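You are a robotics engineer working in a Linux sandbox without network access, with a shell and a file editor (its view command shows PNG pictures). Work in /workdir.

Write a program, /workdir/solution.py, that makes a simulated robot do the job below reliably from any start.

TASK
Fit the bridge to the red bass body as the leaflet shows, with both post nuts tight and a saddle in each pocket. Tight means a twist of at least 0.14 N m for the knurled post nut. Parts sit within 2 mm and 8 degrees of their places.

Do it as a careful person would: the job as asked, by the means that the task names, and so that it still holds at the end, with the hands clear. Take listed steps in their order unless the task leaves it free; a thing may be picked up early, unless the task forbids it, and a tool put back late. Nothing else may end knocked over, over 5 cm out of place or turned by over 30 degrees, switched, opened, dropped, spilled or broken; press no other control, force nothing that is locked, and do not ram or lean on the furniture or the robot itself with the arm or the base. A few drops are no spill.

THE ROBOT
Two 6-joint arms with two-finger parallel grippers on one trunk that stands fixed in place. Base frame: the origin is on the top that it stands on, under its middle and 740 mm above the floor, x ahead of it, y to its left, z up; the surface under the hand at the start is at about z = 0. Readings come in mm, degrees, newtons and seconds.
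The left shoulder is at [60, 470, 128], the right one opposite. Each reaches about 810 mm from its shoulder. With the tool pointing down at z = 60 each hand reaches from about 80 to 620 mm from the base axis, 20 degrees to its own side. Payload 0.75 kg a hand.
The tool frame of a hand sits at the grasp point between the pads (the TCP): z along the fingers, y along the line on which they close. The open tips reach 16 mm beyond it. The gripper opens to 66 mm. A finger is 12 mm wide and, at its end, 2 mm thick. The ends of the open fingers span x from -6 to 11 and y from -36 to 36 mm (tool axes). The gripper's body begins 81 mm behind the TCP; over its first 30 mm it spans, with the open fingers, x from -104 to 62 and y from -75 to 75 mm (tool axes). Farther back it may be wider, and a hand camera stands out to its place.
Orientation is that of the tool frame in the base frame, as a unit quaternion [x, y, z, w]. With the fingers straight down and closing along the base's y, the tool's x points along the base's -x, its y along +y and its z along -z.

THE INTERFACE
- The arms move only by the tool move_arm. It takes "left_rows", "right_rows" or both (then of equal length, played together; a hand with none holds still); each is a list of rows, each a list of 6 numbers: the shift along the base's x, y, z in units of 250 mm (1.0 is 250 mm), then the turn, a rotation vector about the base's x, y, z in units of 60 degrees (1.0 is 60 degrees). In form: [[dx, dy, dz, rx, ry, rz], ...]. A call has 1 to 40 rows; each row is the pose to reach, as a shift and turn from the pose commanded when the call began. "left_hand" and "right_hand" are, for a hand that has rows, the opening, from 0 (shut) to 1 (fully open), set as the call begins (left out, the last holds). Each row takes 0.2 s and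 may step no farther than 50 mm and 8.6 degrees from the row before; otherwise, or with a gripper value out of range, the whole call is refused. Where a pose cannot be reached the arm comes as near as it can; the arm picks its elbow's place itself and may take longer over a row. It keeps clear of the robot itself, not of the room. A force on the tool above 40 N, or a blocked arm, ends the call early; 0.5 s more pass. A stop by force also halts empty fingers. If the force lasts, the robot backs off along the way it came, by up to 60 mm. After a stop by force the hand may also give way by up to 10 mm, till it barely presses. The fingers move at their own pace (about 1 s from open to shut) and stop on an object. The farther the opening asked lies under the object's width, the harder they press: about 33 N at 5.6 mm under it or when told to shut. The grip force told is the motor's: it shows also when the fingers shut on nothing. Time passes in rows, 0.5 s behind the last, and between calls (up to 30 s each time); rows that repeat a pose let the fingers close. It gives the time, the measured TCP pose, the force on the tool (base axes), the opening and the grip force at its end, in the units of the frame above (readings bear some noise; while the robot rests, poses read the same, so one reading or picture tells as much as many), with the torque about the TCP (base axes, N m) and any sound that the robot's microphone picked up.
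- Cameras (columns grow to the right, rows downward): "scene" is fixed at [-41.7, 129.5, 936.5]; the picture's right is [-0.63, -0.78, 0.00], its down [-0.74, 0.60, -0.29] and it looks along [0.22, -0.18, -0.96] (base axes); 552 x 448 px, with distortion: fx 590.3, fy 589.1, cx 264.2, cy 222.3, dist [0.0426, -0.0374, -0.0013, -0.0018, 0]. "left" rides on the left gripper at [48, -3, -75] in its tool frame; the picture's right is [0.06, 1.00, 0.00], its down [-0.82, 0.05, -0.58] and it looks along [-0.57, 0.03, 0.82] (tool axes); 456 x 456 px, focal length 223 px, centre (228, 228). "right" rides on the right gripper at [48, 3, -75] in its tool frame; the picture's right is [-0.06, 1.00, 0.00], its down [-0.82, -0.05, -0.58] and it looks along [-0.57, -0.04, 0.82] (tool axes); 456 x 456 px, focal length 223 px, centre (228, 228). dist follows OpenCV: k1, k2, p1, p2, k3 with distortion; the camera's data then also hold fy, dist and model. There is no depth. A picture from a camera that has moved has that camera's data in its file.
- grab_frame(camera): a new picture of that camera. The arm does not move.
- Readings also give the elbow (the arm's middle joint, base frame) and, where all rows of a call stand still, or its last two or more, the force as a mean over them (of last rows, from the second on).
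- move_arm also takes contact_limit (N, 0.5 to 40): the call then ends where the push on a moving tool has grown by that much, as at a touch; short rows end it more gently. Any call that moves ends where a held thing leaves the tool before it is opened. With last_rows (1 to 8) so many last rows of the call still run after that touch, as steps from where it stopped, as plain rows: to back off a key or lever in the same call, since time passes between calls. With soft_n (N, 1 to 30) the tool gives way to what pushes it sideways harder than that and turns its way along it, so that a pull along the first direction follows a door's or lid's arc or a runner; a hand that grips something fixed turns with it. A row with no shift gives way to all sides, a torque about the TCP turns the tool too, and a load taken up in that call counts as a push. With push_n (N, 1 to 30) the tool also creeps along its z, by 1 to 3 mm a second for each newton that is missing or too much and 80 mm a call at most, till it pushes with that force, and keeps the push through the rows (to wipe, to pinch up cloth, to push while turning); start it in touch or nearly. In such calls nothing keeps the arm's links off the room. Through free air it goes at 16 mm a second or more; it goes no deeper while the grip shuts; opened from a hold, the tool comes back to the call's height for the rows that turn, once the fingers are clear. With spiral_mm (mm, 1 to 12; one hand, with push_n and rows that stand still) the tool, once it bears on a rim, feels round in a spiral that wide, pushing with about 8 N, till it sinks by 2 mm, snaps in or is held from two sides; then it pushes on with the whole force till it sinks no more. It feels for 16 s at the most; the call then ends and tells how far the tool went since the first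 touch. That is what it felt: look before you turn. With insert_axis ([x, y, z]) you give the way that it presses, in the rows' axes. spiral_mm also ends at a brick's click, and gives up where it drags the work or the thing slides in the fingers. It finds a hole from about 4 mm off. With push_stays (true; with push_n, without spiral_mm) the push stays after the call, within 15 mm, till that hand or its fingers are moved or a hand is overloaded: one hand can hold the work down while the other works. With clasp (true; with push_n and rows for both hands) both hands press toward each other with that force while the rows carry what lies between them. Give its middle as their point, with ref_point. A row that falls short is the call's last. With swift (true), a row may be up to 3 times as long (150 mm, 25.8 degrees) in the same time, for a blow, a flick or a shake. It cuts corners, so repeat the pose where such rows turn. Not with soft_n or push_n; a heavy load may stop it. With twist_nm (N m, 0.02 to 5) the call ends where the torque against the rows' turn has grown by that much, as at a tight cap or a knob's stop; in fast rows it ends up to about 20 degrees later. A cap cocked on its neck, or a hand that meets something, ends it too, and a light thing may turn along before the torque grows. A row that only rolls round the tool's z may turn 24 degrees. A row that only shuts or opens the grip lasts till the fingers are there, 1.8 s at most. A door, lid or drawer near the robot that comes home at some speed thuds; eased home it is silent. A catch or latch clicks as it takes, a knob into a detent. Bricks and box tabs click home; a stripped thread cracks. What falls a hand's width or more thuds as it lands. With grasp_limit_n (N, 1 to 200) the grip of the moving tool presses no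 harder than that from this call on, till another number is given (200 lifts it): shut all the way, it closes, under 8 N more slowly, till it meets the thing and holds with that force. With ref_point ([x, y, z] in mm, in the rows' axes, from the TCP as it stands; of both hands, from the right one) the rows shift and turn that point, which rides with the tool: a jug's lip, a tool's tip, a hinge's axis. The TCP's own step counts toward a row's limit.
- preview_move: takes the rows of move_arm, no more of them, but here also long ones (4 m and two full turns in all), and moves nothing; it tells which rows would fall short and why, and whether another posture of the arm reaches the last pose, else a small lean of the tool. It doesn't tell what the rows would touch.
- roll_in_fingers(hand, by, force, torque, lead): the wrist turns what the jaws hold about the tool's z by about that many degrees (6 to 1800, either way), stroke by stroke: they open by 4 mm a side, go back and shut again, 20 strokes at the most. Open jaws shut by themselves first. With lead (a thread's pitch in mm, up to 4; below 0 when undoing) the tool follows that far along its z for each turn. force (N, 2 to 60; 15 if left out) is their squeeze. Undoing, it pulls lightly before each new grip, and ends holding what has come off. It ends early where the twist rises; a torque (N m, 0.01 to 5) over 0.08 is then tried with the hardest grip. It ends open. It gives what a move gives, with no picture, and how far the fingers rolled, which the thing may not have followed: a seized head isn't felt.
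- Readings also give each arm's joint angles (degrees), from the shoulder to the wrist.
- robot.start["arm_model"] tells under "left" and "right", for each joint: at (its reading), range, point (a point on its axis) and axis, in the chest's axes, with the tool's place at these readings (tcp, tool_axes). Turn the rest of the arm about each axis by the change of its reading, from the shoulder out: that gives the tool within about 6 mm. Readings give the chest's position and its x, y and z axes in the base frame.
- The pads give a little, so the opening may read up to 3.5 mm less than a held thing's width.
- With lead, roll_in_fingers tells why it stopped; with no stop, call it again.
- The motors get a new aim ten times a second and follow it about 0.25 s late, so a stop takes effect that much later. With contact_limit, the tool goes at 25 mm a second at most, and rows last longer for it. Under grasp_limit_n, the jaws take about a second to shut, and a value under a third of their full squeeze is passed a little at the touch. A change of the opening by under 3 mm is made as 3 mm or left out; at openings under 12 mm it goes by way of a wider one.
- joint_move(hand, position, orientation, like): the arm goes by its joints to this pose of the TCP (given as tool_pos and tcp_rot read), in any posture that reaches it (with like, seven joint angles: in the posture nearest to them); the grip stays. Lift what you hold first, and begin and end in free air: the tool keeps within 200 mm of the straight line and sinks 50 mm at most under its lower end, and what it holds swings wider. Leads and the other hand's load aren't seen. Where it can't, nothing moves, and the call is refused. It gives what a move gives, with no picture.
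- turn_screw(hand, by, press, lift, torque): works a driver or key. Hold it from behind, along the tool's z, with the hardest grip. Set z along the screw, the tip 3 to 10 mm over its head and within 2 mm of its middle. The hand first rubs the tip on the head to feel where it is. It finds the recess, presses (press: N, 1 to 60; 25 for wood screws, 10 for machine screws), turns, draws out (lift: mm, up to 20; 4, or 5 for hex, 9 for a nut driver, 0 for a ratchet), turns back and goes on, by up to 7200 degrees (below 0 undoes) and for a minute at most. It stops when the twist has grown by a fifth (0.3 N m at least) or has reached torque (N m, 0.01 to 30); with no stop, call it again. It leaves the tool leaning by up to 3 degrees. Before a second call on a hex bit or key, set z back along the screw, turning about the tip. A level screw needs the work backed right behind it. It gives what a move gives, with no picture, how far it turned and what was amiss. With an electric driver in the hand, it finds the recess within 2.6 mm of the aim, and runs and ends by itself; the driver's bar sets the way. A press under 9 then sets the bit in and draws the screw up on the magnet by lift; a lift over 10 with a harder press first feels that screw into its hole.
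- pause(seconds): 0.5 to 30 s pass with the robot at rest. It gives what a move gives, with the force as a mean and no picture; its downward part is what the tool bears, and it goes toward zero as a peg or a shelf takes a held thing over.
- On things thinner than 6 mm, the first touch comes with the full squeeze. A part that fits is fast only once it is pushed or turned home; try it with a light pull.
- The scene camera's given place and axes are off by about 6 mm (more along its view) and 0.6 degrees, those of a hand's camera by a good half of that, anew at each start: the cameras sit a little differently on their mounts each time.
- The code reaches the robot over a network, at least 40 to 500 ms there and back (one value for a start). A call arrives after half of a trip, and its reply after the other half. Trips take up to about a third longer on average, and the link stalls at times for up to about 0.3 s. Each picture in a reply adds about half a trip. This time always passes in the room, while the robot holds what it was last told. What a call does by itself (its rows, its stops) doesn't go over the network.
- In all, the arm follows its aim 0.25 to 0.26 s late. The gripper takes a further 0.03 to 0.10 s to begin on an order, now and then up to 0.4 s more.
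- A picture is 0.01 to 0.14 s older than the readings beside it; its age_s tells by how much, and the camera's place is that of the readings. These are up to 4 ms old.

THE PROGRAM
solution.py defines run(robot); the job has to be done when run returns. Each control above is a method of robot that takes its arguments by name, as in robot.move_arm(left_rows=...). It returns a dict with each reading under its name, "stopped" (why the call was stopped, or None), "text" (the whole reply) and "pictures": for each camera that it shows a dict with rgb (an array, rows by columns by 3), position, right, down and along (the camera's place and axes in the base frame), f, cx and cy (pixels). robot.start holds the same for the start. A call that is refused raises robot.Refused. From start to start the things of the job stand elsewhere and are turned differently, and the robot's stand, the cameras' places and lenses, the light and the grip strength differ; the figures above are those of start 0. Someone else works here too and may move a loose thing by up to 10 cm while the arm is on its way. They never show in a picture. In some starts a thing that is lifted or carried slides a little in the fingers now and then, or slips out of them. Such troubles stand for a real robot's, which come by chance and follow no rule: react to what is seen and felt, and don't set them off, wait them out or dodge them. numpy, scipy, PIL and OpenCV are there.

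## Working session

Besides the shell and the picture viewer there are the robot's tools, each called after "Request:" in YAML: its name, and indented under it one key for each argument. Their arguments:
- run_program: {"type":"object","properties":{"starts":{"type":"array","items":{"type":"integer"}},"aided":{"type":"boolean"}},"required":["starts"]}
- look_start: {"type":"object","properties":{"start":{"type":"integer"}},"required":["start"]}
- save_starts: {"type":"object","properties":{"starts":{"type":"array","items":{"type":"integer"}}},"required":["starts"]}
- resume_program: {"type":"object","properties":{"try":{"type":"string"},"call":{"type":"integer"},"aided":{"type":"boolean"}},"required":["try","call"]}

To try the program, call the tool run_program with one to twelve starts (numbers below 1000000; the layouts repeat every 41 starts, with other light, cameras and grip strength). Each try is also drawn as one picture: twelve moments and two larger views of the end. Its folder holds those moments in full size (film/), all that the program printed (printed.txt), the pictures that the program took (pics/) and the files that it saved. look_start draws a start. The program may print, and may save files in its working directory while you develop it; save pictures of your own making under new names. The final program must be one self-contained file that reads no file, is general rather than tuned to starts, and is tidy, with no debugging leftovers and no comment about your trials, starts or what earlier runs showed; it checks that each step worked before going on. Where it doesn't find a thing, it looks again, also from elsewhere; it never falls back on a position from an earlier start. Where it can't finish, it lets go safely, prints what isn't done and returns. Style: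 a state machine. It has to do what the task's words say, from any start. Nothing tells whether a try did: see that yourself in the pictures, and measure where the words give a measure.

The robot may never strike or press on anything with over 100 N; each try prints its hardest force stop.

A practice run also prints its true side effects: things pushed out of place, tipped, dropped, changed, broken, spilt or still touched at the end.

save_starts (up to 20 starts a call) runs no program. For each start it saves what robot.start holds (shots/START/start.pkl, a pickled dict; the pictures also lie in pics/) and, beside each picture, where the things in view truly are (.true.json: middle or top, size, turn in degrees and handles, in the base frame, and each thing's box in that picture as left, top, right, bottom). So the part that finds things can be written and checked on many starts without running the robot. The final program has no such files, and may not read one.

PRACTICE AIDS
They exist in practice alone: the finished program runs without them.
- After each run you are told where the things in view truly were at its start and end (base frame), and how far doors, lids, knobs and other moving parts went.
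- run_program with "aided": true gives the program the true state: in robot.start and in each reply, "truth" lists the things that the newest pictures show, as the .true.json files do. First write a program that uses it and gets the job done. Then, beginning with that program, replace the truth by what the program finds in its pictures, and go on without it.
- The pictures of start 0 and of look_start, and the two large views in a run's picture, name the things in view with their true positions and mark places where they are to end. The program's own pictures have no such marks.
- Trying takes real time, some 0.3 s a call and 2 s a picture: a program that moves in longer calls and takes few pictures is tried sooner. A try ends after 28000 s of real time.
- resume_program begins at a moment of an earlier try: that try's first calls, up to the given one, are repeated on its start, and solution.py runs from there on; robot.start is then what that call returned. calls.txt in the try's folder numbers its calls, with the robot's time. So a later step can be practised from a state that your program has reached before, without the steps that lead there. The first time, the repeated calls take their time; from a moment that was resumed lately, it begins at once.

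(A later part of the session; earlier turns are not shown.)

```bash
cd /workdir; cat src/5_cell.py
```

```text
# ------------------------------------------------------------------ moving, seeing and planning

# width between the pads, opening on the way down, the tips' height, the part's middle along the tool's x
Grip = namedtuple('Grip', 'width opening height along')
GRIPS = {'bar': Grip(28, 44, 1.8, 3.), 'nut': Grip(17, 33, 1.8, 0.5), 'saddle': Grip(12, 28, 5.2, 2.5)}
SPINS = {'bar': 180, 'nut': 30, 'saddle': 90}               # between the ways of closing the fingers on a part
LEANS = (0, 6, -6, 12, -12, 18, -18, 25, -25, 32, -32, 40, -40)
HOVER = 40.
WIDE = 33.                                                  # an opening that goes round a nut or saddle any way
BRIDGE_EDGES = np.vstack([BODY_EDGES, bar_outline(WHEEL_TOP + BAR_TOP)])
SEAT_EDGES = np.vstack([bar_outline(), POCKET_EDGES]) + np.eye(12)[2] * WHEEL_TOP
# grip: the tool's pose in the part's frame; across: the part's axis between the pads; direct: it can be fitted so
Plan = namedtuple('Plan', 'cost gap arm grip across direct')


def grip_pose(kind, lean):
    """The tool's pose in the frame of a part that stands upright."""
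    grip = GRIPS[kind]
    middle = grip.along if lean == 0 else 3.5
    height = max(grip.height, 1.2 + 5.5 * abs(np.sin(np.radians(lean))))
    return shift(z=height + 2.5) @ turn(y=lean) @ DOWN @ shift(-middle, 0, 2.5 - TIP)


def backed(T, distance):
    return T @ shift(z=-distance)


class Slot:
    """A part's place, in the body's frame.  A nut is `started` once it hangs on its thread."""

    def __init__(self, kind, x, y, z):
        self.kind, self.pose = kind, shift(x, y, z)
        self.started, self.filled, self.strokes, self.twists = False, False, 0, []


class Cell:
    """The robot and what it knows of the table.

    `parts` are the loose parts, `part` is the one in work, `held` its pose in the tool's frame while it is
    held.  `mirages` are places where something proved not to be a part.
    """

    def __init__(self, robot):
        self.robot = robot
        self.left, self.right = self.arms = [Arm(robot, side) for side in ('left', 'right')]
        self.arm = self.fitter = self.right
        self.calibration = Calibration(self.arms)
        self.body = self.part = self.plan = self.held = self.slot = None
        self.terrain, self.parts, self.mirages = Terrain(), [], []
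        self.slots = [Slot('bar', 0, 0, WHEEL_TOP)] + [Slot('nut', x, 0, WHEEL_TOP + BAR_TOP) for x in POSTS]
        self.slots += [Slot('saddle', x, y, WHEEL_TOP + BAR_TOP - POCKET_DEPTH) for x, y in POCKETS[::-1]]

    # ---- getting about

    def hull(self, arm):
        spheres = hand_hull(arm.opening)
        if self.held is not None and self.plan.arm is arm:
            spheres = np.vstack([spheres, carried(self.held, part_hull(self.part.kind))])
        return spheres

    def gap(self, T, hull, parts=()):
        return self.terrain.gaps(carried(T, hull), parts).min() if self.terrain.built else 99.

    def drawn_in(self, arm, q, height, radius):
        """Joint angles like q, with the tool at least this high and at most this far from the shoulder."""
        T = arm.true_pose(q)
        outward = (T[:3, 3] - arm.shoulder) * [1, 1, 0]
        for pull in range(int(max(0, norm(outward) - radius)), 300, 15):
            via = arm.solve(shift(*-pull * outward[:2] / norm(outward), max(0, height - T[2, 3])) @ T, q)
            if via is not None:
                return via
        return q

    def route(self, arm, goal):
        """Aims that lead to the goal, as clear of everything as can be."""
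        hull, routes = self.hull(arm), []
        for rank, (height, radius) in enumerate([(0, 999), (110, 999), (140, 520), (190, 440), (250, 360), (320, 330)]):
            for ends in ((0, 1), (0,), (1,))[:3 if rank else 1]:
                stops = [arm.aim] + [self.drawn_in(arm, (arm.aim, goal)[end], height, radius) for end in ends] + [goal]
                aims = [q for a, b in zip(stops, stops[1:]) if norm(a - b) > 0.01 for q in arm.sweep(a, b)] or [goal]
                poses = [arm.true_pose(q) for q in [arm.aim] + aims]
                poses += [moved(A, between(B, A) / 2) for A, B in zip(poses, poses[1:])]
                gaps = [min(self.gap(T, hull), T[2, 3] - TIP - 10) for T in poses]
                allowed = min(20, gaps[0] - 1, gaps[len(aims)] - 1)
                if min(gaps) >= allowed:
                    return aims
                routes.append((allowed - min(gaps), len(routes), aims))
        DBG.note('tight route', round(min(routes)[0], 1), round(allowed, 1))  #dbg
        return min(routes)[2]

    def travel(self, arm, T, rows=12, opening=None):
        """Takes the tool to T through free air, and lets it settle there."""
        goal = arm.solve(T)
        if goal is None:
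            raise Setback('a pose is out of reach')
        for other in self.arms:
            if other is not arm:
                self.park(other)
        self.arm = arm
        arm.settle(self.route(arm, goal), rows, lead=False, trust=0.3, opening=opening)

    def park(self, arm):
        rest = shift(320, np.sign(arm.shoulder[1]) * 400, 290) @ DOWN
        if norm(arm.tool[:3, 3] - rest[:3, 3]) > 60:
            self.arm = arm
            arm.follow(self.route(arm, arm.solve(rest)))

    def viewpoint(self, arm, target, distances, heading, ahead):
        """A reachable pose, clear of everything, from which the camera sees the target above the fingers; or None."""
        outward = np.degrees(np.arctan2(*(target - arm.shoulder)[1::-1]))
        for distance, lean in product(distances, (0, 12, -12, 24, 36)):
            attitude = turn(z=outward + heading) @ turn(y=-lean) @ DOWN
            ray = (attitude @ turn(y=-ahead))[:3, 2]
            T = shift(*target - distance * ray - attitude[:3, :3] @ arm.mount[:3, 3]) @ attitude
            clear = self.gap(T, hand_hull(FULL_OPENING)) > 25 and T[2, 3] > (60 if self.terrain.built else 170)
            if clear and arm.stretch(T) > 12 and arm.solve(T) is not None:
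                return T
        return None

    # ---- seeing

    @staticmethod
    def find_fingers(views):
        """Sets the camera's place on the gripper from the open fingers' outline in these pictures."""
        edges, arm, mounts = finger_edges(FULL_OPENING), views[0].arm, []
        for view in views:
            view.refresh()
            view.hidden[:] = False
            fit = max((fit_edges(view, lambda eye: edges, view.tool, [5, 5, 5, .02, .02, .02], view.tool @ shift(x, y),
                                 (8, 5, 3, 2, 1.5, 1.5)) for x in (-6, -2, 2, 6) for y in (-4, 0, 4)),
                      key=lambda fit: fit.matched)
            DBG.note('fingers', arm.side, fit.matched, round(fit.share, 2), between(fit.pose, view.tool)[:3])  #dbg
            mounts.append((fit.share, between(inverse(fit.pose) @ view.pose, arm.mount)[:3]))
        best = max(share for share, _ in mounts)
        if best < 0.6:
            raise Setback(f'the {arm.side} camera does not show its fingers')
        change = np.median([change for share, change in mounts if share > best - 0.1], axis=0)
        arm.first_mount = shift(*change) @ arm.first_mount

    def sight_body(self, view):
        """Looks for the body's marks anywhere in the picture and calibrates the arm by them.  Returns the picture."""
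        view.refresh()
        spread = [30, 30, 15, 5, 5, 20]
        X = find_body(view, spread, self.body and self.body.pose)
        if X is not None:
            self.cover_fitted(view, X)
            fit = fit_edges(view, EDGES['body'], X, spread, reaches=(2, 1.5, 1.5))
            DBG.note('body', view.arm.side, fit.matched, round(fit.share, 2), between(fit.pose, np.eye(4)))  #dbg
            if fit.share > 0.85 and fit.matched >= 70:
                self.body = self.body or Thing('body', flattened(fit.pose))
                self.calibration.add_pose(view, self.body, fit)
                self.calibration.solve()
        return view

    def cover_fitted(self, view, site, first=0):
        for slot in self.slots[first:]:
            if slot.filled:
                view.cover(placed(site @ slot.pose, CORNERS[slot.kind]))

    def sight_parts(self, view):
        """Pairs the parts in a picture with the known ones, however far off the arm reads, and calibrates by them."""
        view.refresh()
        self.cover_fitted(view, self.body.pose)
        found = find_parts(view)[0]
        pairs = [(part, X) for kind, X in found for part in self.parts
                 if part.kind == kind and norm((part.pose - X)[:2, 3]) < 50]
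        offsets = np.array([(part.pose - X)[:2, 3] for part, X in pairs] + [np.zeros(2)])
        agree = norm(offsets[:, None] - offsets[:-1]) < 13
        best = np.argmax(agree.sum(axis=1) - norm(offsets) / 25)
        pairs = [pair for pair, agrees in zip(pairs, agree[best]) if agrees]
        for kind, X in found:
            if not any(X is other for _, other in pairs):
                self.parts.append(Thing(kind, shift(*offsets[best]) @ X))
                pairs.append((self.parts[-1], X))
        for part, X in pairs:
            self.calibration.add_bearing(view, part, X, 3. if part.kind == 'bar' else 1.5)
        self.calibration.solve()

    def notice(self, view):
        """Brings the loose parts and the terrain up to date.  Returns the parts in the picture with their poses."""
        view.refresh()
        self.cover_fitted(view, self.body.pose)
        found, clear = find_parts(view)
        self.terrain.add(view, clear)
        table, around = view.colours().table, np.r_[[[0, 0, 0]], circle([0, 0, 0], 9, ANY, 8)[:, :3]]
        self.parts = [part for part in self.parts if norm(part.middle - view.pose[:3, 3]) > 1.5 * view.pose[2, 3]
                      or not view.lookup(table, view.project(part.middle + around)).all()]
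        view.refresh()
        return [(self.known(kind, X), X) for kind, X in found]

    def known(self, kind, X):
        """The loose part at X, which is entered in the list if it is new."""
        for part in self.parts:
            if part.kind == kind and norm(part.middle - middle_of(kind, X)) < 18:
                return part
        DBG.note('new', kind, X[:3, 3])  #dbg
        self.parts.append(Thing(kind, X))
        return self.parts[-1]

    def levels(self, kind, point):
        """The heights on which a part that shows at this point may lie."""
        return np.unique(self.terrain.around(point, 40 if kind == 'bar' else 9)[:, 2].clip(0, POST_TOP))

    def rummage(self, view, kind, point):
        """Looks round a point for a fallen part, also on the body and the bridge, and enters it in the list."""
        view.refresh()
        self.cover_fitted(view, self.body.pose, 1)
        known = [part.middle for part in self.parts] + self.mirages
        spots = self.terrain.around(point, 130)
        spots = np.vstack([spots + [offset, offset, 7] for offset in (0, 2)])
        for spot in likely_spots(view, kind, spots[spots[:, 2] < 80]):
            pixel = view.project(spot[:3, 3])
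            if all(norm(view.on_level(pixel, middle[2]) - middle) > 13 for middle in known):
                fit = max(fallen_fits(view, kind, spot, self.levels(kind, spot[:3, 3])),
                          key=lambda fit: credit(view, kind, fit))
                DBG.note('rummage', kind, fit.matched, round(credit(view, kind, fit), 2), between(fit.pose, np.eye(4)))  #dbg
                DBG.show(view, fit, 'rummage')  #dbg
                if credit(view, kind, fit) > (0.5 if kind == 'saddle' else 0.7):
                    self.parts.append(Thing(kind, fit.pose, doubtful=True))
                    return

    def judge(self, views):
        """How well these pictures bear out the likeliest pose of the part in work, and that pose."""
        kind, middle = self.part.kind, self.part.middle
        guesses, near = [self.part.pose], middle + np.mgrid[-14:15:2, -14:15:2, :1].reshape(3, -1).T
        for view in views:
            view.refresh()
            self.cover_fitted(view, self.body.pose, 1)
            for spot in islice(likely_spots(view, kind, near), 1):
                fits = fallen_fits(view, kind, spot, self.levels(kind, middle))
                guesses += [fit.pose for fit in sorted(fits, key=lambda fit: -credit(view, kind, fit))[:5]]
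        verdicts = sorted((fit_in_all(views, kind, X) for X in guesses), key=lambda verdict: -verdict[0])
        DBG.note('judge', [(round(float(s), 2), int(tilt_of(X)), int(X[2, 0] * 90), int(middle_of(kind, X)[2])) for s, X in verdicts[:9]], between(verdicts[0][1], np.eye(4)), DBG.truth(self))  #dbg
        return verdicts[0]

    def enter(self, part, X):
        """Enters a part in the list at the pose X, in place of any double."""
        part.pose = X @ FLIPPED if part.kind == 'nut' and X[:3, 2] @ part.pose[:3, 2] < 0 else X
        self.parts = [other for other in self.others(part)
                      if other.kind != part.kind or norm(other.middle - part.middle) > 10] + [part]

    def resight(self, view, afresh=False):
        """Measures the part in work anew; afresh, also a little way off and turned any way round."""
        part, kind = self.part, self.part.kind
        seen = [X for known, X in self.notice(view) if known.kind == kind and norm(known.middle - part.middle) < 25]
        flat = lies_flat(kind, part.pose)
        spread = [4, 4, 1.2, 0.5, 0.5, 15] if flat else [4, 4, 2, 3, 3, 5]
        if kind == 'nut' and abs(part.pose[2, 2]) > 0.7:
            spread[5] = 0.01
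        self.cover_fitted(view, self.body.pose, 1)
        fits = [fit_edges(view, EDGES[kind], part.pose, spread, shift(z=z) @ part.pose) for z in (0, 2.5, -2.5)]
        if afresh and tilt_of(part.pose) < 3:
            fits += [search_edges(view, kind, [X @ turn(z=yaw) for yaw in RESTS[kind][0][1]], spread)
                     for X in [part.pose] + seen]
        elif afresh:
            fits.append(search_edges(view, kind, [part.pose], spread))
        fit = max(fits, key=quality)
        DBG.note('measure', kind, fit.matched, round(fit.share, 2), round(credit(view, kind, fit), 2), between(fit.pose, np.eye(4)), DBG.truth(self) if afresh else '')  #dbg
        DBG.show(view, fit, kind)  #dbg
        score = credit(view, kind, fit) if afresh and not part.tried else fit.share
        if score < (0.55 if afresh else 0.3 if kind == 'nut' else 0.5):
            raise Setback(f'the {kind} is not as it was')
        change = between(fit.pose, part.pose)
        self.enter(part, fit.pose if afresh or not flat else moved(part.pose, change * [1, 1, 0, 0, 0, 1]))
        return shift(z=fit.pose[2, 3] - part.pose[2, 3]) @ part.pose

    def sight_held(self, view):
        """Measures anew how the part sits in the fingers.  Returns whether the picture shows that clearly."""
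        kind, was = self.part.kind, view.tool @ self.held
        if view.opening < GRIPS[kind].width - 4:
            raise Setback(f'the {kind} has slipped out')
        starts = [view.tool @ shift(x, 0, z) @ self.held for x, z in ((0, 0), (2.5, 0), (-2.5, 0), (0, 3), (0, 6))]
        fit = max((fit_edges(view, EDGES[kind], was, [2, 0.4, 1, 1, 3, 1], X, frame=view.tool) for X in starts),
                  key=lambda fit: support(fit) - 0.02 * norm((fit.pose - was)[:3, 3]))
        DBG.note('in hand', fit.matched, round(fit.share, 2), round(credit(view, kind, fit), 2), 'change', between(inverse(view.tool) @ fit.pose, self.held), 'at', (inverse(view.tool) @ fit.pose)[:3, 3], 'width', view.opening)  #dbg
        DBG.show(view, fit, 'held')  #dbg
        clear = support(fit) > 0.5
        if clear:
            self.held = inverse(view.tool) @ fit.pose
        return clear

    def site(self, view):
        """The body's pose as this picture shows it, by its marks and by the bar once that is on."""
        self.cover_fitted(view, self.body.pose, 1)
        edges, fits = BRIDGE_EDGES if self.slots[0].filled else BODY_EDGES, []
        for x, y in sorted(np.mgrid[-8:9:4, -8:9:4].reshape(2, -1).T.tolist(), key=norm):
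            fits.append(fit_edges(view, lambda eye: edges, self.body.pose @ shift(x, y), [3, 3, 0.7, 0.3, 0.3, 1.5],
                                  reaches=(6, 4, 3, 2, 1.5, 1.5)))
            if fits[-1].share > 0.8:
                break
        fit = max(fits, key=lambda fit: fit.matched)
        DBG.note('site', fit.matched, round(fit.share, 2), between(fit.pose, self.body.pose))  #dbg
        DBG.show(view, fit, 'site')  #dbg
        if fit.share < 0.5:
            self.body = None
            raise Setback('the body is not where it was')
        if fit.matched < 25:
            return self.body.pose
        self.body = Thing('body', shift(z=fit.pose[2, 3]) @ flattened(fit.pose))
        if self.slot.kind == 'saddle':
            spread = [0.3, 0.3, 0.1, 0.03, 0.03, 0.3]
            fit = fit_edges(view, lambda eye: SEAT_EDGES, fit.pose, spread, reaches=(1.5, 1.5))
        return fit.pose

    def sits(self, view, slot):
        """Whether the picture shows the slot's part in its place."""
        view.refresh()
        kind, place = slot.kind, self.site(view) @ slot.pose
        view.refresh()                      # takes the masks off the fitted parts

        def model(eye):
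            edges = EDGES[kind](eye)
            return edges[edges[:, 2] > POCKET_DEPTH + 0.5] if kind == 'saddle' else edges

        spread = [0.2, 0.2, 3, 0.1, 0.1, 0.01] if kind == 'nut' else [0.3, 0.3, 3, 1, 1, 1]
        fit = max((fit_edges(view, model, place @ shift(z=z), spread) for z in (0, 3, 6)), key=quality)
        off = between(fit.pose, place)
        DBG.note('fitted', kind, fit.matched, round(fit.share, 2), round(credit(view, kind, fit), 2), off, DBG.truth(self))  #dbg
        DBG.show(view, fit, 'fitted' + kind)  #dbg
        there = support(fit) > (0.3 if kind == 'nut' else 0.6)
        return there and norm(off[:2]) < 1.5 and off[2] < 1.5 and norm(off[3:]) < 4

    # ---- planning

    def others(self, part):
        return [other for other in self.parts if other is not part]

    def plans(self, part):
        """Ways to take hold of a part."""
        kind, hull, others = part.kind, hand_hull(GRIPS[part.kind].opening), self.others(part)
        for spin in range(0, 360, SPINS[kind]):
            across = rotation([0, 0, spin])[:, 1]
            x, y, slope = part.pose[:3, :3] @ across
            upright = shift(*part.middle) @ turn(z=np.degrees(np.arctan2(-x, y))) @ inverse(MIDDLE[kind])
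            for lean, arm in product(LEANS if abs(slope) < 0.5 else (), self.arms):
                low = upright @ grip_pose(kind, lean)
                stretch = min(arm.stretch(low), arm.stretch(backed(low, HOVER)) + 4)
                if stretch < 11:
                    continue
                grip = inverse(part.pose) @ low
                askew = 180 - tilt_of(grip)
                direct = arm is self.fitter and askew < 4 and (kind != 'saddle' or spin % 180 == 0)
                gap = min(self.gap(low, hull, others), self.gap(backed(low, HOVER / 2), hull, others))
                cost = crowding(gap) + 0.02 * max(0, 30 - gap) + 0.15 * abs(lean) + 0.15 * max(0, 20 - stretch)
                cost += 8 * (not direct) + 0.5 * max(0, askew - 55) + 20 * abs(slope)
                cost += 0.006 * norm(between(low, arm.tool)[3:])
                cost += sum(6 if norm(between(low, T)[3:]) < 15 else 2 for T in part.tried)
                yield Plan(cost, gap, arm, grip, across, direct)

    def best_plan(self, part):
        plans = sorted(self.plans(part), key=lambda plan: plan.cost)
        return next((plan for plan in plans if plan.arm.can_work_at(part.pose @ plan.grip)), None)

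    def roomiest_plan(self):
        """The way to take the part in work that leaves the fingers most room, however the part is turned.

        Returns the tool's pose, and a plan with the grip as it would be if the part stood square to the fingers.
        """
        part, options = self.part, []
        hull, others = np.vstack([hand_hull(WIDE), hand_hull(GRIPS[part.kind].width + 4)]), self.others(part)
        for yaw, lean, aside, rise in product(range(0, 360, 15), (0, 15, -15, 30, -30), (0, 3, -3), (-2, 0, 2)):
            grip = shift(aside, 0, rise) @ grip_pose(part.kind, lean)
            T = shift(*part.middle) @ turn(z=yaw_of(self.body.pose) + yaw) @ inverse(MIDDLE[part.kind]) @ grip
            gaps = self.terrain.gaps(carried(shift(z=3) @ T, hull), others)
            cost = np.square(np.maximum(0, 4 - gaps)).sum() + 0.3 * abs(lean) + abs(aside) + 2 * rise
            cost += sum(8 * (norm(between(T, tried)[3:]) < 20) for tried in part.tried)
            cost += 0.01 * norm(between(T, self.arm.tool)[3:])
            options += [(T, Plan(cost + 30 * (arm is not self.arm), gaps.min(), arm, grip, None, False))
                        for arm in self.arms if arm.stretch(T) > 11 and (T @ FINGERTIPS)[2, 3] > 1]
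        for T, plan in sorted(options, key=lambda option: option[1].cost):
            if plan.arm.can_work_at(T):
                DBG.note('roomiest', round(plan.cost, 1), between(inverse(self.body.pose) @ T, DOWN))  #dbg
                return T, plan
        raise Setback(f'the {part.kind} is out of reach')

    def free_spot(self):
        """Where to set the held part down, as near upright as the hand can lean, for the fitting hand to take it."""
        kind, arm, others = self.part.kind, self.plan.arm, self.others(self.part)
        hull, body, spots = hand_hull(GRIPS[kind].opening), part_hull(kind), []
        grips = [turn(z=spin) @ grip_pose(kind, 0) for spin in range(0, 360, 90 if kind == 'nut' else 180)]
        lean = np.degrees(np.arctan2(self.held[0, 2], -self.held[2, 2]))
        righted = resting(kind, pose(axes=rotation((np.clip(lean, -40, 40) - lean) * self.held[1, :3])))
        for x, y in np.mgrid[100:440:20, -200:240:20].reshape(2, -1).T:
            if self.gap(shift(x, y), part_hull('nut'), others) < 12:
                continue
            for yaw in range(0, 360, 30):
                X = lying(x, y, yaw)
                T = X @ righted @ inverse(self.held)
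                cost = 0.01 * norm((X - arm.tool)[:2, 3]) + 0.01 * norm(between(T, arm.tool)[3:])
                cost += crowding(self.gap(X, body, others), 25) / 3 + crowding(self.gap(T, hull, others), 14)
                cost += crowding(arm.stretch(backed(T, HOVER)) - 12, 25) / 4
                cost += min(crowding(self.gap(X @ grip, hull, others), 14) for grip in grips)
                cost += crowding(self.fitter.stretch(backed(X @ grips[0], HOVER)) - 12, 25) / 4
                spots.append((cost, len(spots), X @ righted))
        for cost, _, X in sorted(spots):
            if arm.can_work_at(X @ inverse(self.held)):
                DBG.note('spot', round(cost, 1), between(X, np.eye(4))[PLANAR])  #dbg
                return X
        raise Setback(f'there is no room to set the {kind} down')
```

```bash
cd /workdir; sed -n 1,270p src/6_job.py
```

```text
# ------------------------------------------------------------------ the state machine

# how far above its place a part first meets the posts or the pocket's rim
ENTRY = {'bar': POST_TOP - WHEEL_TOP, 'nut': POST_TOP - WHEEL_TOP - BAR_TOP, 'saddle': POCKET_DEPTH}
THREAD = 3.5                                # how far above its place the thread's start stops a nut
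STROKE = 168.                               # the wrist turns a nut from minus this angle to plus this angle
TIGHT = 0.14                                # N m
MOST_STROKES = 14                           # twice as many as the post's thread takes
MOST_STATES = 80                            # that may go into one part


class Job(Cell):
    """Each state is a method that returns the next state, or raises a Setback."""

    def __init__(self, robot):
        super().__init__(robot)
        self.surveys = self.searches = self.heading = 0

    def run(self):
        state, spent = self.survey, Counter()
        while state:
            spent[self.slot] += 1
            if spent[self.slot] > MOST_STATES or self.surveys > 6 or self.searches > 2:
                state = self.finish
            try:
                DBG.state(self, state)  #dbg
                state = state()
            except (Setback, self.robot.Refused) as setback:
                print('Setback:', setback)
                state = {self.finish: None, self.recover: self.survey}.get(state, self.recover)
        for slot in self.slots:
            if not slot.filled:
                print(f'Not done: the {slot.kind} at {slot.pose[0, 3]:+.0f} mm along the bridge.')

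    # ---- finding things

    def survey(self):
        """Looks the table over with both hands' cameras, calibrates the arms, and maps what stands about."""
        self.body, self.parts, views = None, [], {arm: [] for arm in self.arms}
        inward = 25 * (self.surveys % 3)
        self.surveys += 1
        for arm in (self.right, self.left) if self.held is None else (self.arm,):
            side = np.sign(arm.shoulder[1])
            for x, y, lean in ((450, 190, 25), (430, 170, 0), (280, 170, 0), (120, 170, 0)):
                self.travel(arm, shift(x - inward, side * (y - inward), 235) @ turn(y=-lean) @ DOWN,
                            opening=FULL_OPENING if self.held is None else None)
                views[arm].append(arm.look())
            if self.held is None:
                self.find_fingers(views[arm])
            for view in views[arm]:
                self.sight_body(view)
        if self.body is None:
            self.seek_body(views)
        if self.held is None:
            helper, self.fitter = sorted(self.arms, key=lambda arm: arm.stretch(self.body.pose @ DOWN))
            middle, distances = placed(self.body.pose, [0, -40, 45]), range(260, 420, 20)
            for arm, headings in ((self.fitter, (0, 90, -90, 180)), (helper, (0, -35, 35))):
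                views[arm] += [self.sight_body(view) for view in self.views_of(arm, middle, headings, distances[:6])]
                if arm is helper and self.parts:
                    nearest = sorted((part.middle for part in self.parts), key=lambda p: norm(p - helper.shoulder))
                    views[arm] += self.views_of(arm, np.mean(nearest[:3], axis=0), (0, 90, -90), distances)
                for view in views[arm][::-1]:
                    self.sight_parts(view)
        self.terrain = Terrain()
        for arm in self.arms:
            if sum(sighting.arm is arm for sighting in self.calibration.sightings) > 3:
                for view in views[arm]:
                    self.notice(view)
        self.terrain.build(self.body.pose, self.slots)
        DBG.world(self)  #dbg
        return self.choose if self.held is None else self.set_down

    def seek_body(self, views):
        """Looks for the body's marks from more sides, over the middle of what these pictures show red."""
        cells = Terrain.CELLS + [0, 0, BODY_TOP]
        red = np.any([view.lookup(view.colours().red, view.project(cells)) for arm in views for view in views[arm]], 0)
        if red.any():
            middle = np.median(cells[red], axis=0)
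            arm = self.nearer_arm(middle)
            for view in self.views_of(arm, middle, (0, 90, -90, 45, -45, 180), range(300, 420, 20)):
                views[arm].append(self.sight_body(view))
                if self.body:
                    return
        raise Setback('the body is not in sight')

    def nearer_arm(self, target):
        if self.held is not None:
            return self.arm
        return max(self.arms, key=lambda arm: min(0, 540 - norm(target - arm.shoulder)) + 40 * (arm is self.arm))

    def views_of(self, arm, target, headings, distances, ahead=22):
        """Pictures of a target from those of these sides that the arm can reach."""
        for heading in headings:
            T = self.viewpoint(arm, target, distances, heading, ahead)
            if T is not None:
                self.travel(arm, T, opening=FULL_OPENING if self.held is None else None)
                yield arm.look()

    def choose(self):
        """Picks the next empty place, in the leaflet's order, and a part for it: one on the body, or the handiest."""
        self.part, self.slot = None, next((slot for slot in self.slots if not slot.filled), None)
        self.terrain.build(self.body.pose, self.slots)
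        if self.slot is None:
            return self.review
        if self.slot.started:
            return self.screw
        plans = {part: self.best_plan(part) for part in self.parts if part.kind == self.slot.kind}
        costs = {part: (part.middle[2] < BODY_TOP, (plan.cost if plan else 30) + 8 * len(part.tried))
                 for part, plan in plans.items() if plan or part.doubtful}
        if not costs:
            return self.search
        self.part = min(costs, key=costs.get)
        return self.examine if self.part.doubtful else self.approach

    def retrace(self):
        """Looks round the place where the part in work was lost, till it turns up."""
        kind, place, known = self.part.kind, self.part.middle, list(self.parts)
        wanted = sum(slot.kind == kind and not slot.filled for slot in self.slots)
        place[2] = self.terrain.around(place, 20)[:, 2].clip(0, POST_TOP).mean()

        def found():
            alike = [part for part in self.parts if part.kind == kind]
            return len(alike) >= wanted or any(part not in known for part in alike)

        for heading, distance in ((0, 270), (0, 180), (90, 180), (-90, 180), (180, 180), (30, 200), (-30, 200)):
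            if found():
                break
            for view in self.views_of(self.nearer_arm(place), place, [heading], range(distance, 420, 20), ahead=12):
                self.notice(view)
                if not found() and distance < 250:
                    self.rummage(view, kind, place)
        for part in self.parts:
            part.doubtful |= part not in known and self.part.doubtful
        return self.choose

    def search(self):
        """Looks all over the table and the body for a part of the kind wanted."""
        self.searches += 1
        kind, site, known, self.mirages = self.slot.kind, self.body.pose[:3, 3], list(self.parts), []
        targets = [np.array([x, y, 0.]) for x in (60, 220, 380, 540) for y in (-320, -160, 0, 160, 320)]
        targets.sort(key=lambda target: norm(target - site - [100, 170, 0]))
        for target in targets + [placed(self.body.pose, [0, y, BODY_TOP]) for y in (0, 0, -120)]:
            self.heading = wrapped(self.heading + 70, 170)
            distances = range(200 if target[2] else 260, 520, 40)
            for view in islice(self.views_of(self.nearer_arm(target), target, (self.heading, 0), distances, 14), 1):
                self.notice(view)
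                if target[2] or self.searches > 1:
                    self.rummage(view, kind, target)
            if any(part.kind == kind and part not in known for part in self.parts):
                self.searches -= 1
                break
        return self.choose

    def examine(self):
        """Looks from several sides at a part that may have toppled, to tell how it lies."""
        part, arm = self.part, self.nearer_arm(self.part.middle)
        headings = np.array([0, 110, -110, 55, -55]) + 25 * len(part.tried)
        views = list(islice(self.views_of(arm, part.middle, headings, range(150, 330, 15)), 3))
        if self.slots[0].filled and norm((self.body.pose[:3, 3] - part.middle)[:2]) < 75:
            for view in views:
                self.site(view)
            self.terrain.build(self.body.pose, self.slots)
        for slot in self.slots:
            near = norm(middle_of(part.kind, self.body.pose @ slot.pose) - part.middle) < 12
            if near and slot.kind == part.kind != 'nut' and not slot.filled:
                if sum(self.sits(view, slot) for view in views) > len(views) / 2:
                    self.parts, slot.filled = self.others(part), True
                    return self.choose
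        score, X = self.judge(views) if views else (0, None)
        if score < 0.45:
            self.parts = self.others(part)
            self.mirages.append(part.middle)
            return self.retrace
        self.enter(part, X)
        for slot in self.slots:
            off = between(part.pose, self.body.pose @ slot.pose)
            on_post = norm(off[:2]) < 4 and off[2] > -5 and tilt_of(part.pose) < 12
            if on_post and slot.kind == part.kind == 'nut' and not slot.filled:
                self.parts, slot.started = self.others(part), True
                return self.choose
        plan = self.best_plan(part)
        awkward = plan is None or plan.gap < 1.5 or score < 0.65 or len(part.tried) % 3 == 2
        part.doubtful = awkward and part.kind != 'bar'
        return self.pluck if part.doubtful else self.approach

    # ---- fetching a part

    def approach(self):
        """Hovers over the part until a close look has settled how to take it."""
        for attempt in range(6):
            plan = self.best_plan(self.part)
            if plan is None:
                raise Setback(f'the {self.part.kind} is out of reach')
            DBG.note('plan', self.part.kind, plan.arm.side, round(plan.cost, 1), plan.direct, between(self.part.pose @ plan.grip, DOWN))  #dbg
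            self.plan, hover = plan, backed(self.part.pose @ plan.grip, HOVER)
            off = plan.arm.miss(hover)
            if attempt and norm(off[:2]) < 4 + 2 * attempt and abs(off[2]) < 14 and norm(off[3:]) < 10:
                return self.grasp
            self.travel(plan.arm, hover, opening=GRIPS[self.part.kind].opening)
            self.resight(plan.arm.look(), afresh=True)
        raise Setback(f'the {self.part.kind} does not stay put')

    def grasp(self):
        """Steers the fingers down round the part, shuts them and lifts it."""
        arm, grip, kind = self.arm, self.plan.grip, self.part.kind
        arm.glide(backed(self.part.pose @ grip, 14), rows=20, trust=0.5)
        X = self.resight(arm.look())
        for _ in range(3):
            arm.land(backed(X @ grip, 14), [4, 3, 6, 2, 2, 3], 4)
            arm.land(X @ grip, [0.9, 1.4, 1.2, 1, 1, 1.5])
            X = self.resight(arm.look())
            DBG.note('grasp off', arm.miss(X @ grip))  #dbg
            if (np.abs(arm.miss(X @ grip)) < [1.8, 3, 2.3, 3, 3, 4]).all():
                break
        else:
            raise Setback(f'the fingers do not get round the {kind}')
        middle = inverse(arm.tool) @ X @ MIDDLE[kind]
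        squaring = np.degrees(np.cross(middle[:3, :3] @ self.plan.across, [0, 1, 0]))
        arm.set_fingers(0)
        if not -2.5 < arm.opening - GRIPS[kind].width < 1.8:
            raise Setback(f'the fingers did not shut on the {kind}')
        self.lift(moved(middle, np.r_[0, -middle[1, 3], 0, squaring]) @ inverse(MIDDLE[kind]))
        if not self.plan.direct:
            return self.set_down
        return {'bar': self.fit_bar, 'nut': self.start_nut, 'saddle': self.fit_saddle}[kind]

    def pluck(self):
        """Takes a part out of a tight or unclear place, to set it on the open table."""
        T, self.plan = self.roomiest_plan()
        arm = self.plan.arm
        self.travel(arm, arm.in_reach(backed(T, 30)), opening=WIDE)
        arm.land(arm.in_reach(backed(T, 18)), [2, 3, 6, 2, 2, 3], 4)
        arm.land(T, [0.9, 1.4, 1.2, 1, 1, 1.5])
        DBG.note('pluck off', arm.miss(T), DBG.truth(self))  #dbg
        if (np.abs(arm.miss(T)[:3]) > 4).any():
            raise Setback(f'the fingers do not get round the {self.part.kind}')
        arm.set_fingers(0)
        self.lift(inverse(self.plan.grip))
        return self.set_down

    def lift(self, held):
        """Lifts the part that the fingers have shut on, and checks that it has come along."""
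        self.held, self.parts = held, self.others(self.part)
        self.arm.glide(self.arm.in_reach(backed(self.arm.tool, HOVER)), rows=8, trust=0.3)
        self.sight_held(self.arm.look())

    def set_down(self):
        """Sets the held part down where the fitting hand can take it."""
        arm, X = self.arm, self.free_spot()
        self.travel(arm, shift(z=25) @ X @ inverse(self.held))
        clear = self.sight_held(arm.look())
        arm.glide(shift(z=4) @ X @ inverse(self.held), rows=20, trust=0.5)
        for depth in (0.5, 1.5, 3):
            arm.glide(shift(z=-depth) @ X @ inverse(self.held), trust=0)
            if (arm.tool @ self.held - X)[2, 3] < 1.2:
                break
        left, leans = arm.tool @ self.held, tilt_of(X) > 3
        self.part = Thing(self.part.kind, left if leans else flattened(left), self.part.doubtful or leans or not clear)
        self.parts.append(self.part)
        self.open_fingers()
        self.withdraw()
        return self.choose

    def open_fingers(self):
        self.arm.set_fingers(GRIPS[self.slot.kind].opening)
        self.held = None

    def withdraw(self):
```

```bash
cd /workdir; sed -n 270,520p src/6_job.py; cat src/9_run.py; cat dev/run.py; cat dev/fault.py
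```

```text
    def withdraw(self):
        self.arm.glide(self.arm.in_reach(backed(self.arm.true_pose(self.arm.aim), HOVER)), rows=8, trust=0.3)

    # ---- fitting a part

    def seat_for(self, site, angle):
        """The tool's pose that puts the held part in its place; for a nut, with the wrist rolled to this angle."""
        place, arm = site @ self.slot.pose, self.fitter
        if self.slot.kind == 'nut':
            T = arm.in_reach(place @ DOWN @ shift(z=-TIP))
            q = arm.solve(T)
            return place @ DOWN @ turn(z=0 if q is None else angle - arm.clockwise * q[5]) @ shift(*-self.held[:3, 3])
        seats = [place @ turn(z=spin) @ inverse(self.held) for spin in (0, 180)]
        return max(seats, key=lambda T: -T[:3, 0] @ site[:3, 0])

    def sight_seat(self):
        """Takes a picture of the held part and of the site.  Returns the tool's pose that seats the part."""
        view, kind = self.fitter.look(), self.slot.kind
        if not self.sight_held(view):
            raise Setback(f'the {kind} does not show clearly in the fingers')
        if tilt_of(self.held) < 170 or kind == 'nut' and (abs(self.held[0, 3]) > 2.5 or self.held[2, 3] > TIP + 6.5):
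            raise Setback(f'the {kind} has slid in the fingers')
        X = view.tool @ self.held
        view.cover(placed(X, CORNERS[kind]))
        site = self.site(view)
        DBG.note('part from place', between(X, site @ self.slot.pose), DBG.truth(self))  #dbg
        return self.seat_for(site, self.fitter.rolled)

    def over(self, seat, height):
        return self.fitter.in_reach(shift(z=height) @ seat)

    def height_over(self, seat):
        return (self.fitter.tool - seat)[2, 3]

    def line_up(self):
        """Brings the held part just above its place.  Returns the tool's pose that seats it."""
        arm, kind = self.fitter, self.slot.kind
        self.travel(arm, self.over(self.seat_for(self.body.pose, -STROKE), ENTRY[kind] + 18))
        seat = self.sight_seat()
        arm.glide(self.over(seat, ENTRY[kind] + 9), trust=0.7)
        arm.land(self.over(seat, ENTRY[kind] + 3.5), [0.8, 0.8, 1.5, 0.4, 0.4, 0.6], 5)
        return self.sight_seat()

    def press(self, seat, height, enough):
        """Lowers the held part to this height over its seat, and steers against any drift till it is below `enough`."""
        arm, aim = self.fitter, np.array([0., 0., height])
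        for _ in range(5):
            arm.settle(arm.line(arm.in_reach(shift(*aim) @ seat), 0.8), trust=0)
            off = ((arm.tool - seat) @ self.held)[:3, 3]
            DBG.note('pressed', aim, off, np.array(arm.reply[arm.side + '_wrist_force']))  #dbg
            if off[2] < enough or arm.blocked:
                return
            aim -= [*0.7 * off[:2], 1.5 * (norm(off[:2]) < 1 or off[2] > ENTRY[self.slot.kind] + 1)]

    def off_seat(self, seat):
        """How far the held part is from its place, after a look whether it has slid in the fingers."""
        place = seat @ self.held
        self.sight_held(self.fitter.look())
        DBG.note('off seat', (self.fitter.tool @ self.held - place)[:3, 3], DBG.truth(self))  #dbg
        return (self.fitter.tool @ self.held - place)[:3, 3]

    def start_over(self, seat):
        """Lifts the held part off what it has met, and aims anew."""
        self.fitter.land(self.over(seat, ENTRY[self.slot.kind] + 3), [0.8, 0.8, 2, 0.5, 0.5, 0.6], 3)
        return self.sight_seat()

    def fit_bar(self):
        """Slips the bar over both posts and lowers it onto their wheels."""
        seat = self.line_up()
        for _ in range(6):
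            self.press(seat, ENTRY['bar'] - 5, ENTRY['bar'] - 2.5)
            seat = self.sight_seat()
            if self.height_over(seat) < ENTRY['bar'] - 1.5:
                self.press(seat, -1, 1.5)
                seat = self.sight_seat()
                if self.height_over(seat) < 2.5:
                    return self.inspect
            seat = self.start_over(seat)
        raise Setback('the bar does not go over the posts')

    def fit_saddle(self):
        """Lowers the saddle into its pocket."""
        seat = self.line_up()
        for _ in range(6):
            self.press(seat, -0.5, 1.6)
            height = self.off_seat(seat)[2]
            if height < 2.2:
                return self.inspect
            if height > ENTRY['saddle'] + 4:
                break
            seat = self.start_over(seat)
        self.doubt(self.slot)
        raise Setback('the saddle does not go into its pocket')

    def inspect(self):
        """Lets the part go and checks that it sits in its place."""
        self.open_fingers()
        self.withdraw()
        self.slot.filled = self.sits(self.fitter.look(), self.slot)
        if not self.slot.filled:
            self.doubt(self.slot)
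        return self.choose

    def doubt(self, slot, attitude=np.eye(4)):
        """Counts whatever is in a slot as a loose part, to be examined."""
        slot.started, slot.filled, slot.strokes = False, False, 0
        part = Thing(slot.kind, self.body.pose @ slot.pose @ attitude, doubtful=True)
        self.enter(part, part.pose)

    def start_nut(self):
        """Sets the nut on its post and gives it the first turn.  A nut that sinks past the thread is upside down."""
        arm, seat = self.fitter, self.line_up()
        for _ in range(6):
            self.press(seat, THREAD + 0.5, THREAD + 1.1)
            arm.settle(arm.line(arm.in_reach(shift(z=-5) @ arm.true_pose(arm.aim)), 0.8), trust=0)
            off = self.off_seat(seat)
            if off[2] < THREAD - 2.2:
                self.held = self.held @ FLIPPED
                raise Setback('the nut is upside down')
            if norm(off[:2]) < 2 and self.thread_takes():
                self.open_fingers()
                return self.screw
            seat = self.start_over(seat)
        raise Setback('the thread does not take the nut')

    def thread_takes(self):
        """Gives the held nut one turn and pulls lightly.  Returns whether it hangs on."""
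        arm, self.slot.started = self.fitter, True
        arm.roll(STROKE, 10)
        turned = arm.tool
        arm.glide(arm.in_reach(shift(z=6) @ turned), rows=16, trust=0)
        DBG.note('pulled', between(arm.tool, turned), arm.opening)  #dbg
        self.slot.started = self.height_over(turned) < 3
        if not self.slot.started:
            arm.roll(-STROKE)
        return self.slot.started

    def get_round_nut(self, angle, along, height):
        """Rolls the wrist to this angle over the nut on its post, and steers the open fingers down round it."""
        arm = self.fitter

        def aim(site, rise=0.):
            T = site @ self.slot.pose @ shift(z=height + rise + TIP) @ DOWN
            return arm.in_reach(T @ turn(z=yaw_of(inverse(T) @ arm.tool)) @ shift(x=-along))

        if norm(arm.miss(aim(self.body.pose))[:3]) > 25:
            self.travel(arm, aim(self.body.pose, 25), opening=GRIPS['nut'].opening)
        else:
            for rise in (9, 15, 21):
                arm.follow(arm.line(aim(self.body.pose, rise)))
                if self.height_over(aim(self.body.pose)) > 2:
                    break
        if arm.roll(angle):
            raise Setback('the fingers catch on the bridge')
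        T = aim(self.site(arm.look()))
        arm.land(T, [0.9, 1.3, 1.3, 1, 1, 3])
        DBG.note('centre', arm.miss(T), DBG.truth(self))  #dbg
        if (np.abs(arm.miss(T)[:3]) > 3).any():
            raise Setback('the fingers do not get round the nut')

    def shut_on_nut(self):
        self.fitter.set_fingers(0)
        if self.fitter.opening < GRIPS['nut'].width - 4:
            self.doubt(self.slot)
            raise Setback('the nut is off its post')

    def screw(self):
        """Runs the nut down, a stroke of the wrist at a time, till the twist rises."""
        self.slot.strokes += 1
        if self.slot.strokes > MOST_STROKES:
            self.doubt(self.slot, FLIPPED)
            raise Setback('the nut turns without going down')
        self.get_round_nut(-STROKE, 0.7, 3.2)
        self.shut_on_nut()
        stopped = self.fitter.roll(STROKE, 10, twist_nm=0.1)
        self.open_fingers()
        return self.tighten if stopped else self.screw

    def tighten(self):
        """Takes the nut low and with the pads' middle, and turns it on in small steps, measuring the twist."""
        arm, slot, twists = self.fitter, self.slot, []
        self.get_round_nut(-50, 2.2, 2.2)
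        friction = np.mean([arm.nudge() for _ in range(7)])
        self.shut_on_nut()
        while len(twists) < 24 and sum(twist > TIGHT / 2 for twist in twists) < 14:
            twists.append(arm.nudge() - friction)
        self.open_fingers()
        slot.twists.append(np.convolve(twists, np.ones(3) / 3, 'valid').max())
        DBG.note('tight', round(friction, 3), np.array(twists), np.array(slot.twists), arm.reply[arm.side + '_gripper_force'], DBG.truth(self))  #dbg
        if slot.twists[-1] < 0.6 * TIGHT:
            return self.screw
        if slot.twists[-1] < 1.3 * TIGHT and sum(twist > 0.6 * TIGHT for twist in slot.twists) < 4:
            return self.tighten
        if max(slot.twists) < TIGHT:
            print(f'Not sure: the fingers slip on a nut at {max(slot.twists):.2f} N m.')
        slot.filled = True
        self.withdraw()
        return self.choose

    # ---- ending, and setbacks

    def review(self):
        """Looks at the finished bridge from several sides, till each nut and saddle has been seen in its place."""
        self.slot, unseen, middle = self.slots[-1], self.slots[1:], placed(self.body.pose, [0, 0, 60])
        for view in self.views_of(self.fitter, middle, (-50, 130, 40, -140, 0), range(170, 400, 20), 6):
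            unseen = [slot for slot in unseen if not self.sits(view, slot)]
            if not unseen:
                return self.finish
        for slot in unseen:
            if slot.kind == 'nut':
                slot.filled = False
            else:
                self.doubt(slot)
        return self.choose

    def recover(self):
        """Gets the hand clear after a setback, and finds out if it still holds its part."""
        arm, part = self.arm, self.part
        if self.held is not None:
            arm.set_fingers(0)
            if self.slot.started or arm.opening < GRIPS[part.kind].width - 4:
                part.pose, part.doubtful, self.held = arm.tool @ self.held, True, None
        elif part in self.parts:
            part.tried.append(arm.tool)
            part.doubtful = True
        if self.held is None and self.slot:
            arm.set_fingers(max(arm.opening, GRIPS[self.slot.kind].opening))
        if arm.tool[2, 3] < 110:
            arm.play(arm.line(arm.in_reach(backed(arm.tool, HOVER))))
        if self.body is None or not self.terrain.built:
            return self.survey
        if self.held is not None:
            return self.set_down
        return self.retrace if part and part not in self.parts and not self.slot.started else self.choose

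    def finish(self):
        """Sets down what is still held and takes both hands away."""
        for _ in range(3):
            try:
                if self.held is not None:
                    self.set_down()
            except Setback:
                self.recover()
        for arm in (self.arm, *self.arms):
            self.park(arm)


def run(robot):
    robot = DBG.begin(robot)  #dbg
    Job(robot).run()
    DBG.end()  #dbg
def run(robot):
    import traceback, contextlib, io
    robot = DBG.begin(robot); out = open('trace.txt', 'w', 1)
    with contextlib.redirect_stdout(out):
        try:
            if RESUME:
                job = DBG.resume(*min(RESUME, key=lambda r: norm(np.array(pickle.load(open('/workdir/runs/%s/log.pkl' % r[0], 'rb'))[1][r[1] - 1][2]['right_tool_pos']) - robot.start['right_tool_pos'])), robot); job.survey_, first = job.survey, getattr(job, job.next)
                def once():
                    del job.survey
                    return first()
                once.__name__ = job.next; job.survey = once
            else: job = Job(robot)
            job.run()
        except Exception: traceback.print_exc(file=out)
        DBG.end()
    L = open('trace.txt').read().split('\n')
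    print('\n'.join([l[:110] for l in L if l.startswith(('Setback', 'Not done'))][:12] + L[-2:]), 'CRASH' * any('Traceback' in l for l in L))
RESUME = None
class Faulty(Job):
    drops = 0
    def travel(job, arm, T, rows=12, opening=None):
        if not hasattr(job, 'rng'): job.rng = np.random.default_rng(int(abs(job.robot.start['left_tool_pos'][0]) * 10) + SEED)
        if job.held is not None and job.next in ('fit_bar', 'start_nut', 'fit_saddle') and job.drops < MOST and job.rng.random() < CHANCE[job.part.kind] and arm.solve(T) is not None:
            job.drops += 1
            aims = job.route(arm, arm.solve(T)); k = int(np.ceil(len(aims) * job.rng.random() ** 0.5))
            arm.follow(aims[:k]); arm.set_fingers(GRIPS[job.part.kind].opening + 6)
            t = [t for t in job.robot.grab_frame(camera='scene').get('truth', []) if job.part.kind in t['name'] and 'alnico' not in t['name']]
            print('DROP', job.part.kind, 'from', (arm.tool @ job.held)[:3, 3], [(x['centre'], x['tilt']) for x in t])
            raise Setback('injected drop of the ' + job.part.kind)
        Job.travel(job, arm, T, rows, opening)
SEED, MOST, CHANCE = 1, 5, {'bar': 0.2, 'nut': 0.3, 'saddle': 0.55}
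def run(robot):
    import traceback, contextlib, io
    robot = DBG.begin(robot); out = open('trace.txt', 'w', 1)
    with contextlib.redirect_stdout(out):
        try:
            if RESUME:
                job = DBG.resume(*min(RESUME, key=lambda r: norm(np.array(pickle.load(open('/workdir/runs/%s/log.pkl' % r[0], 'rb'))[1][r[1] - 1][2]['right_tool_pos']) - robot.start['right_tool_pos'])), robot); job.survey_, first = job.survey, getattr(job, job.next)
                def once():
                    del job.survey
                    return first()
                once.__name__ = job.next; job.survey = once
            else: job = Faulty(robot)
            job.run()
        except Exception: traceback.print_exc(file=out)
        DBG.end()
    L = open('trace.txt').read().split('\n')
    print('\n'.join([l[:60] for l in L if l.startswith(('Setback', 'Not done'))][:3] + L[-2:]), 'CRASH' * any('Traceback' in l for l in L))
RESUME = None
```

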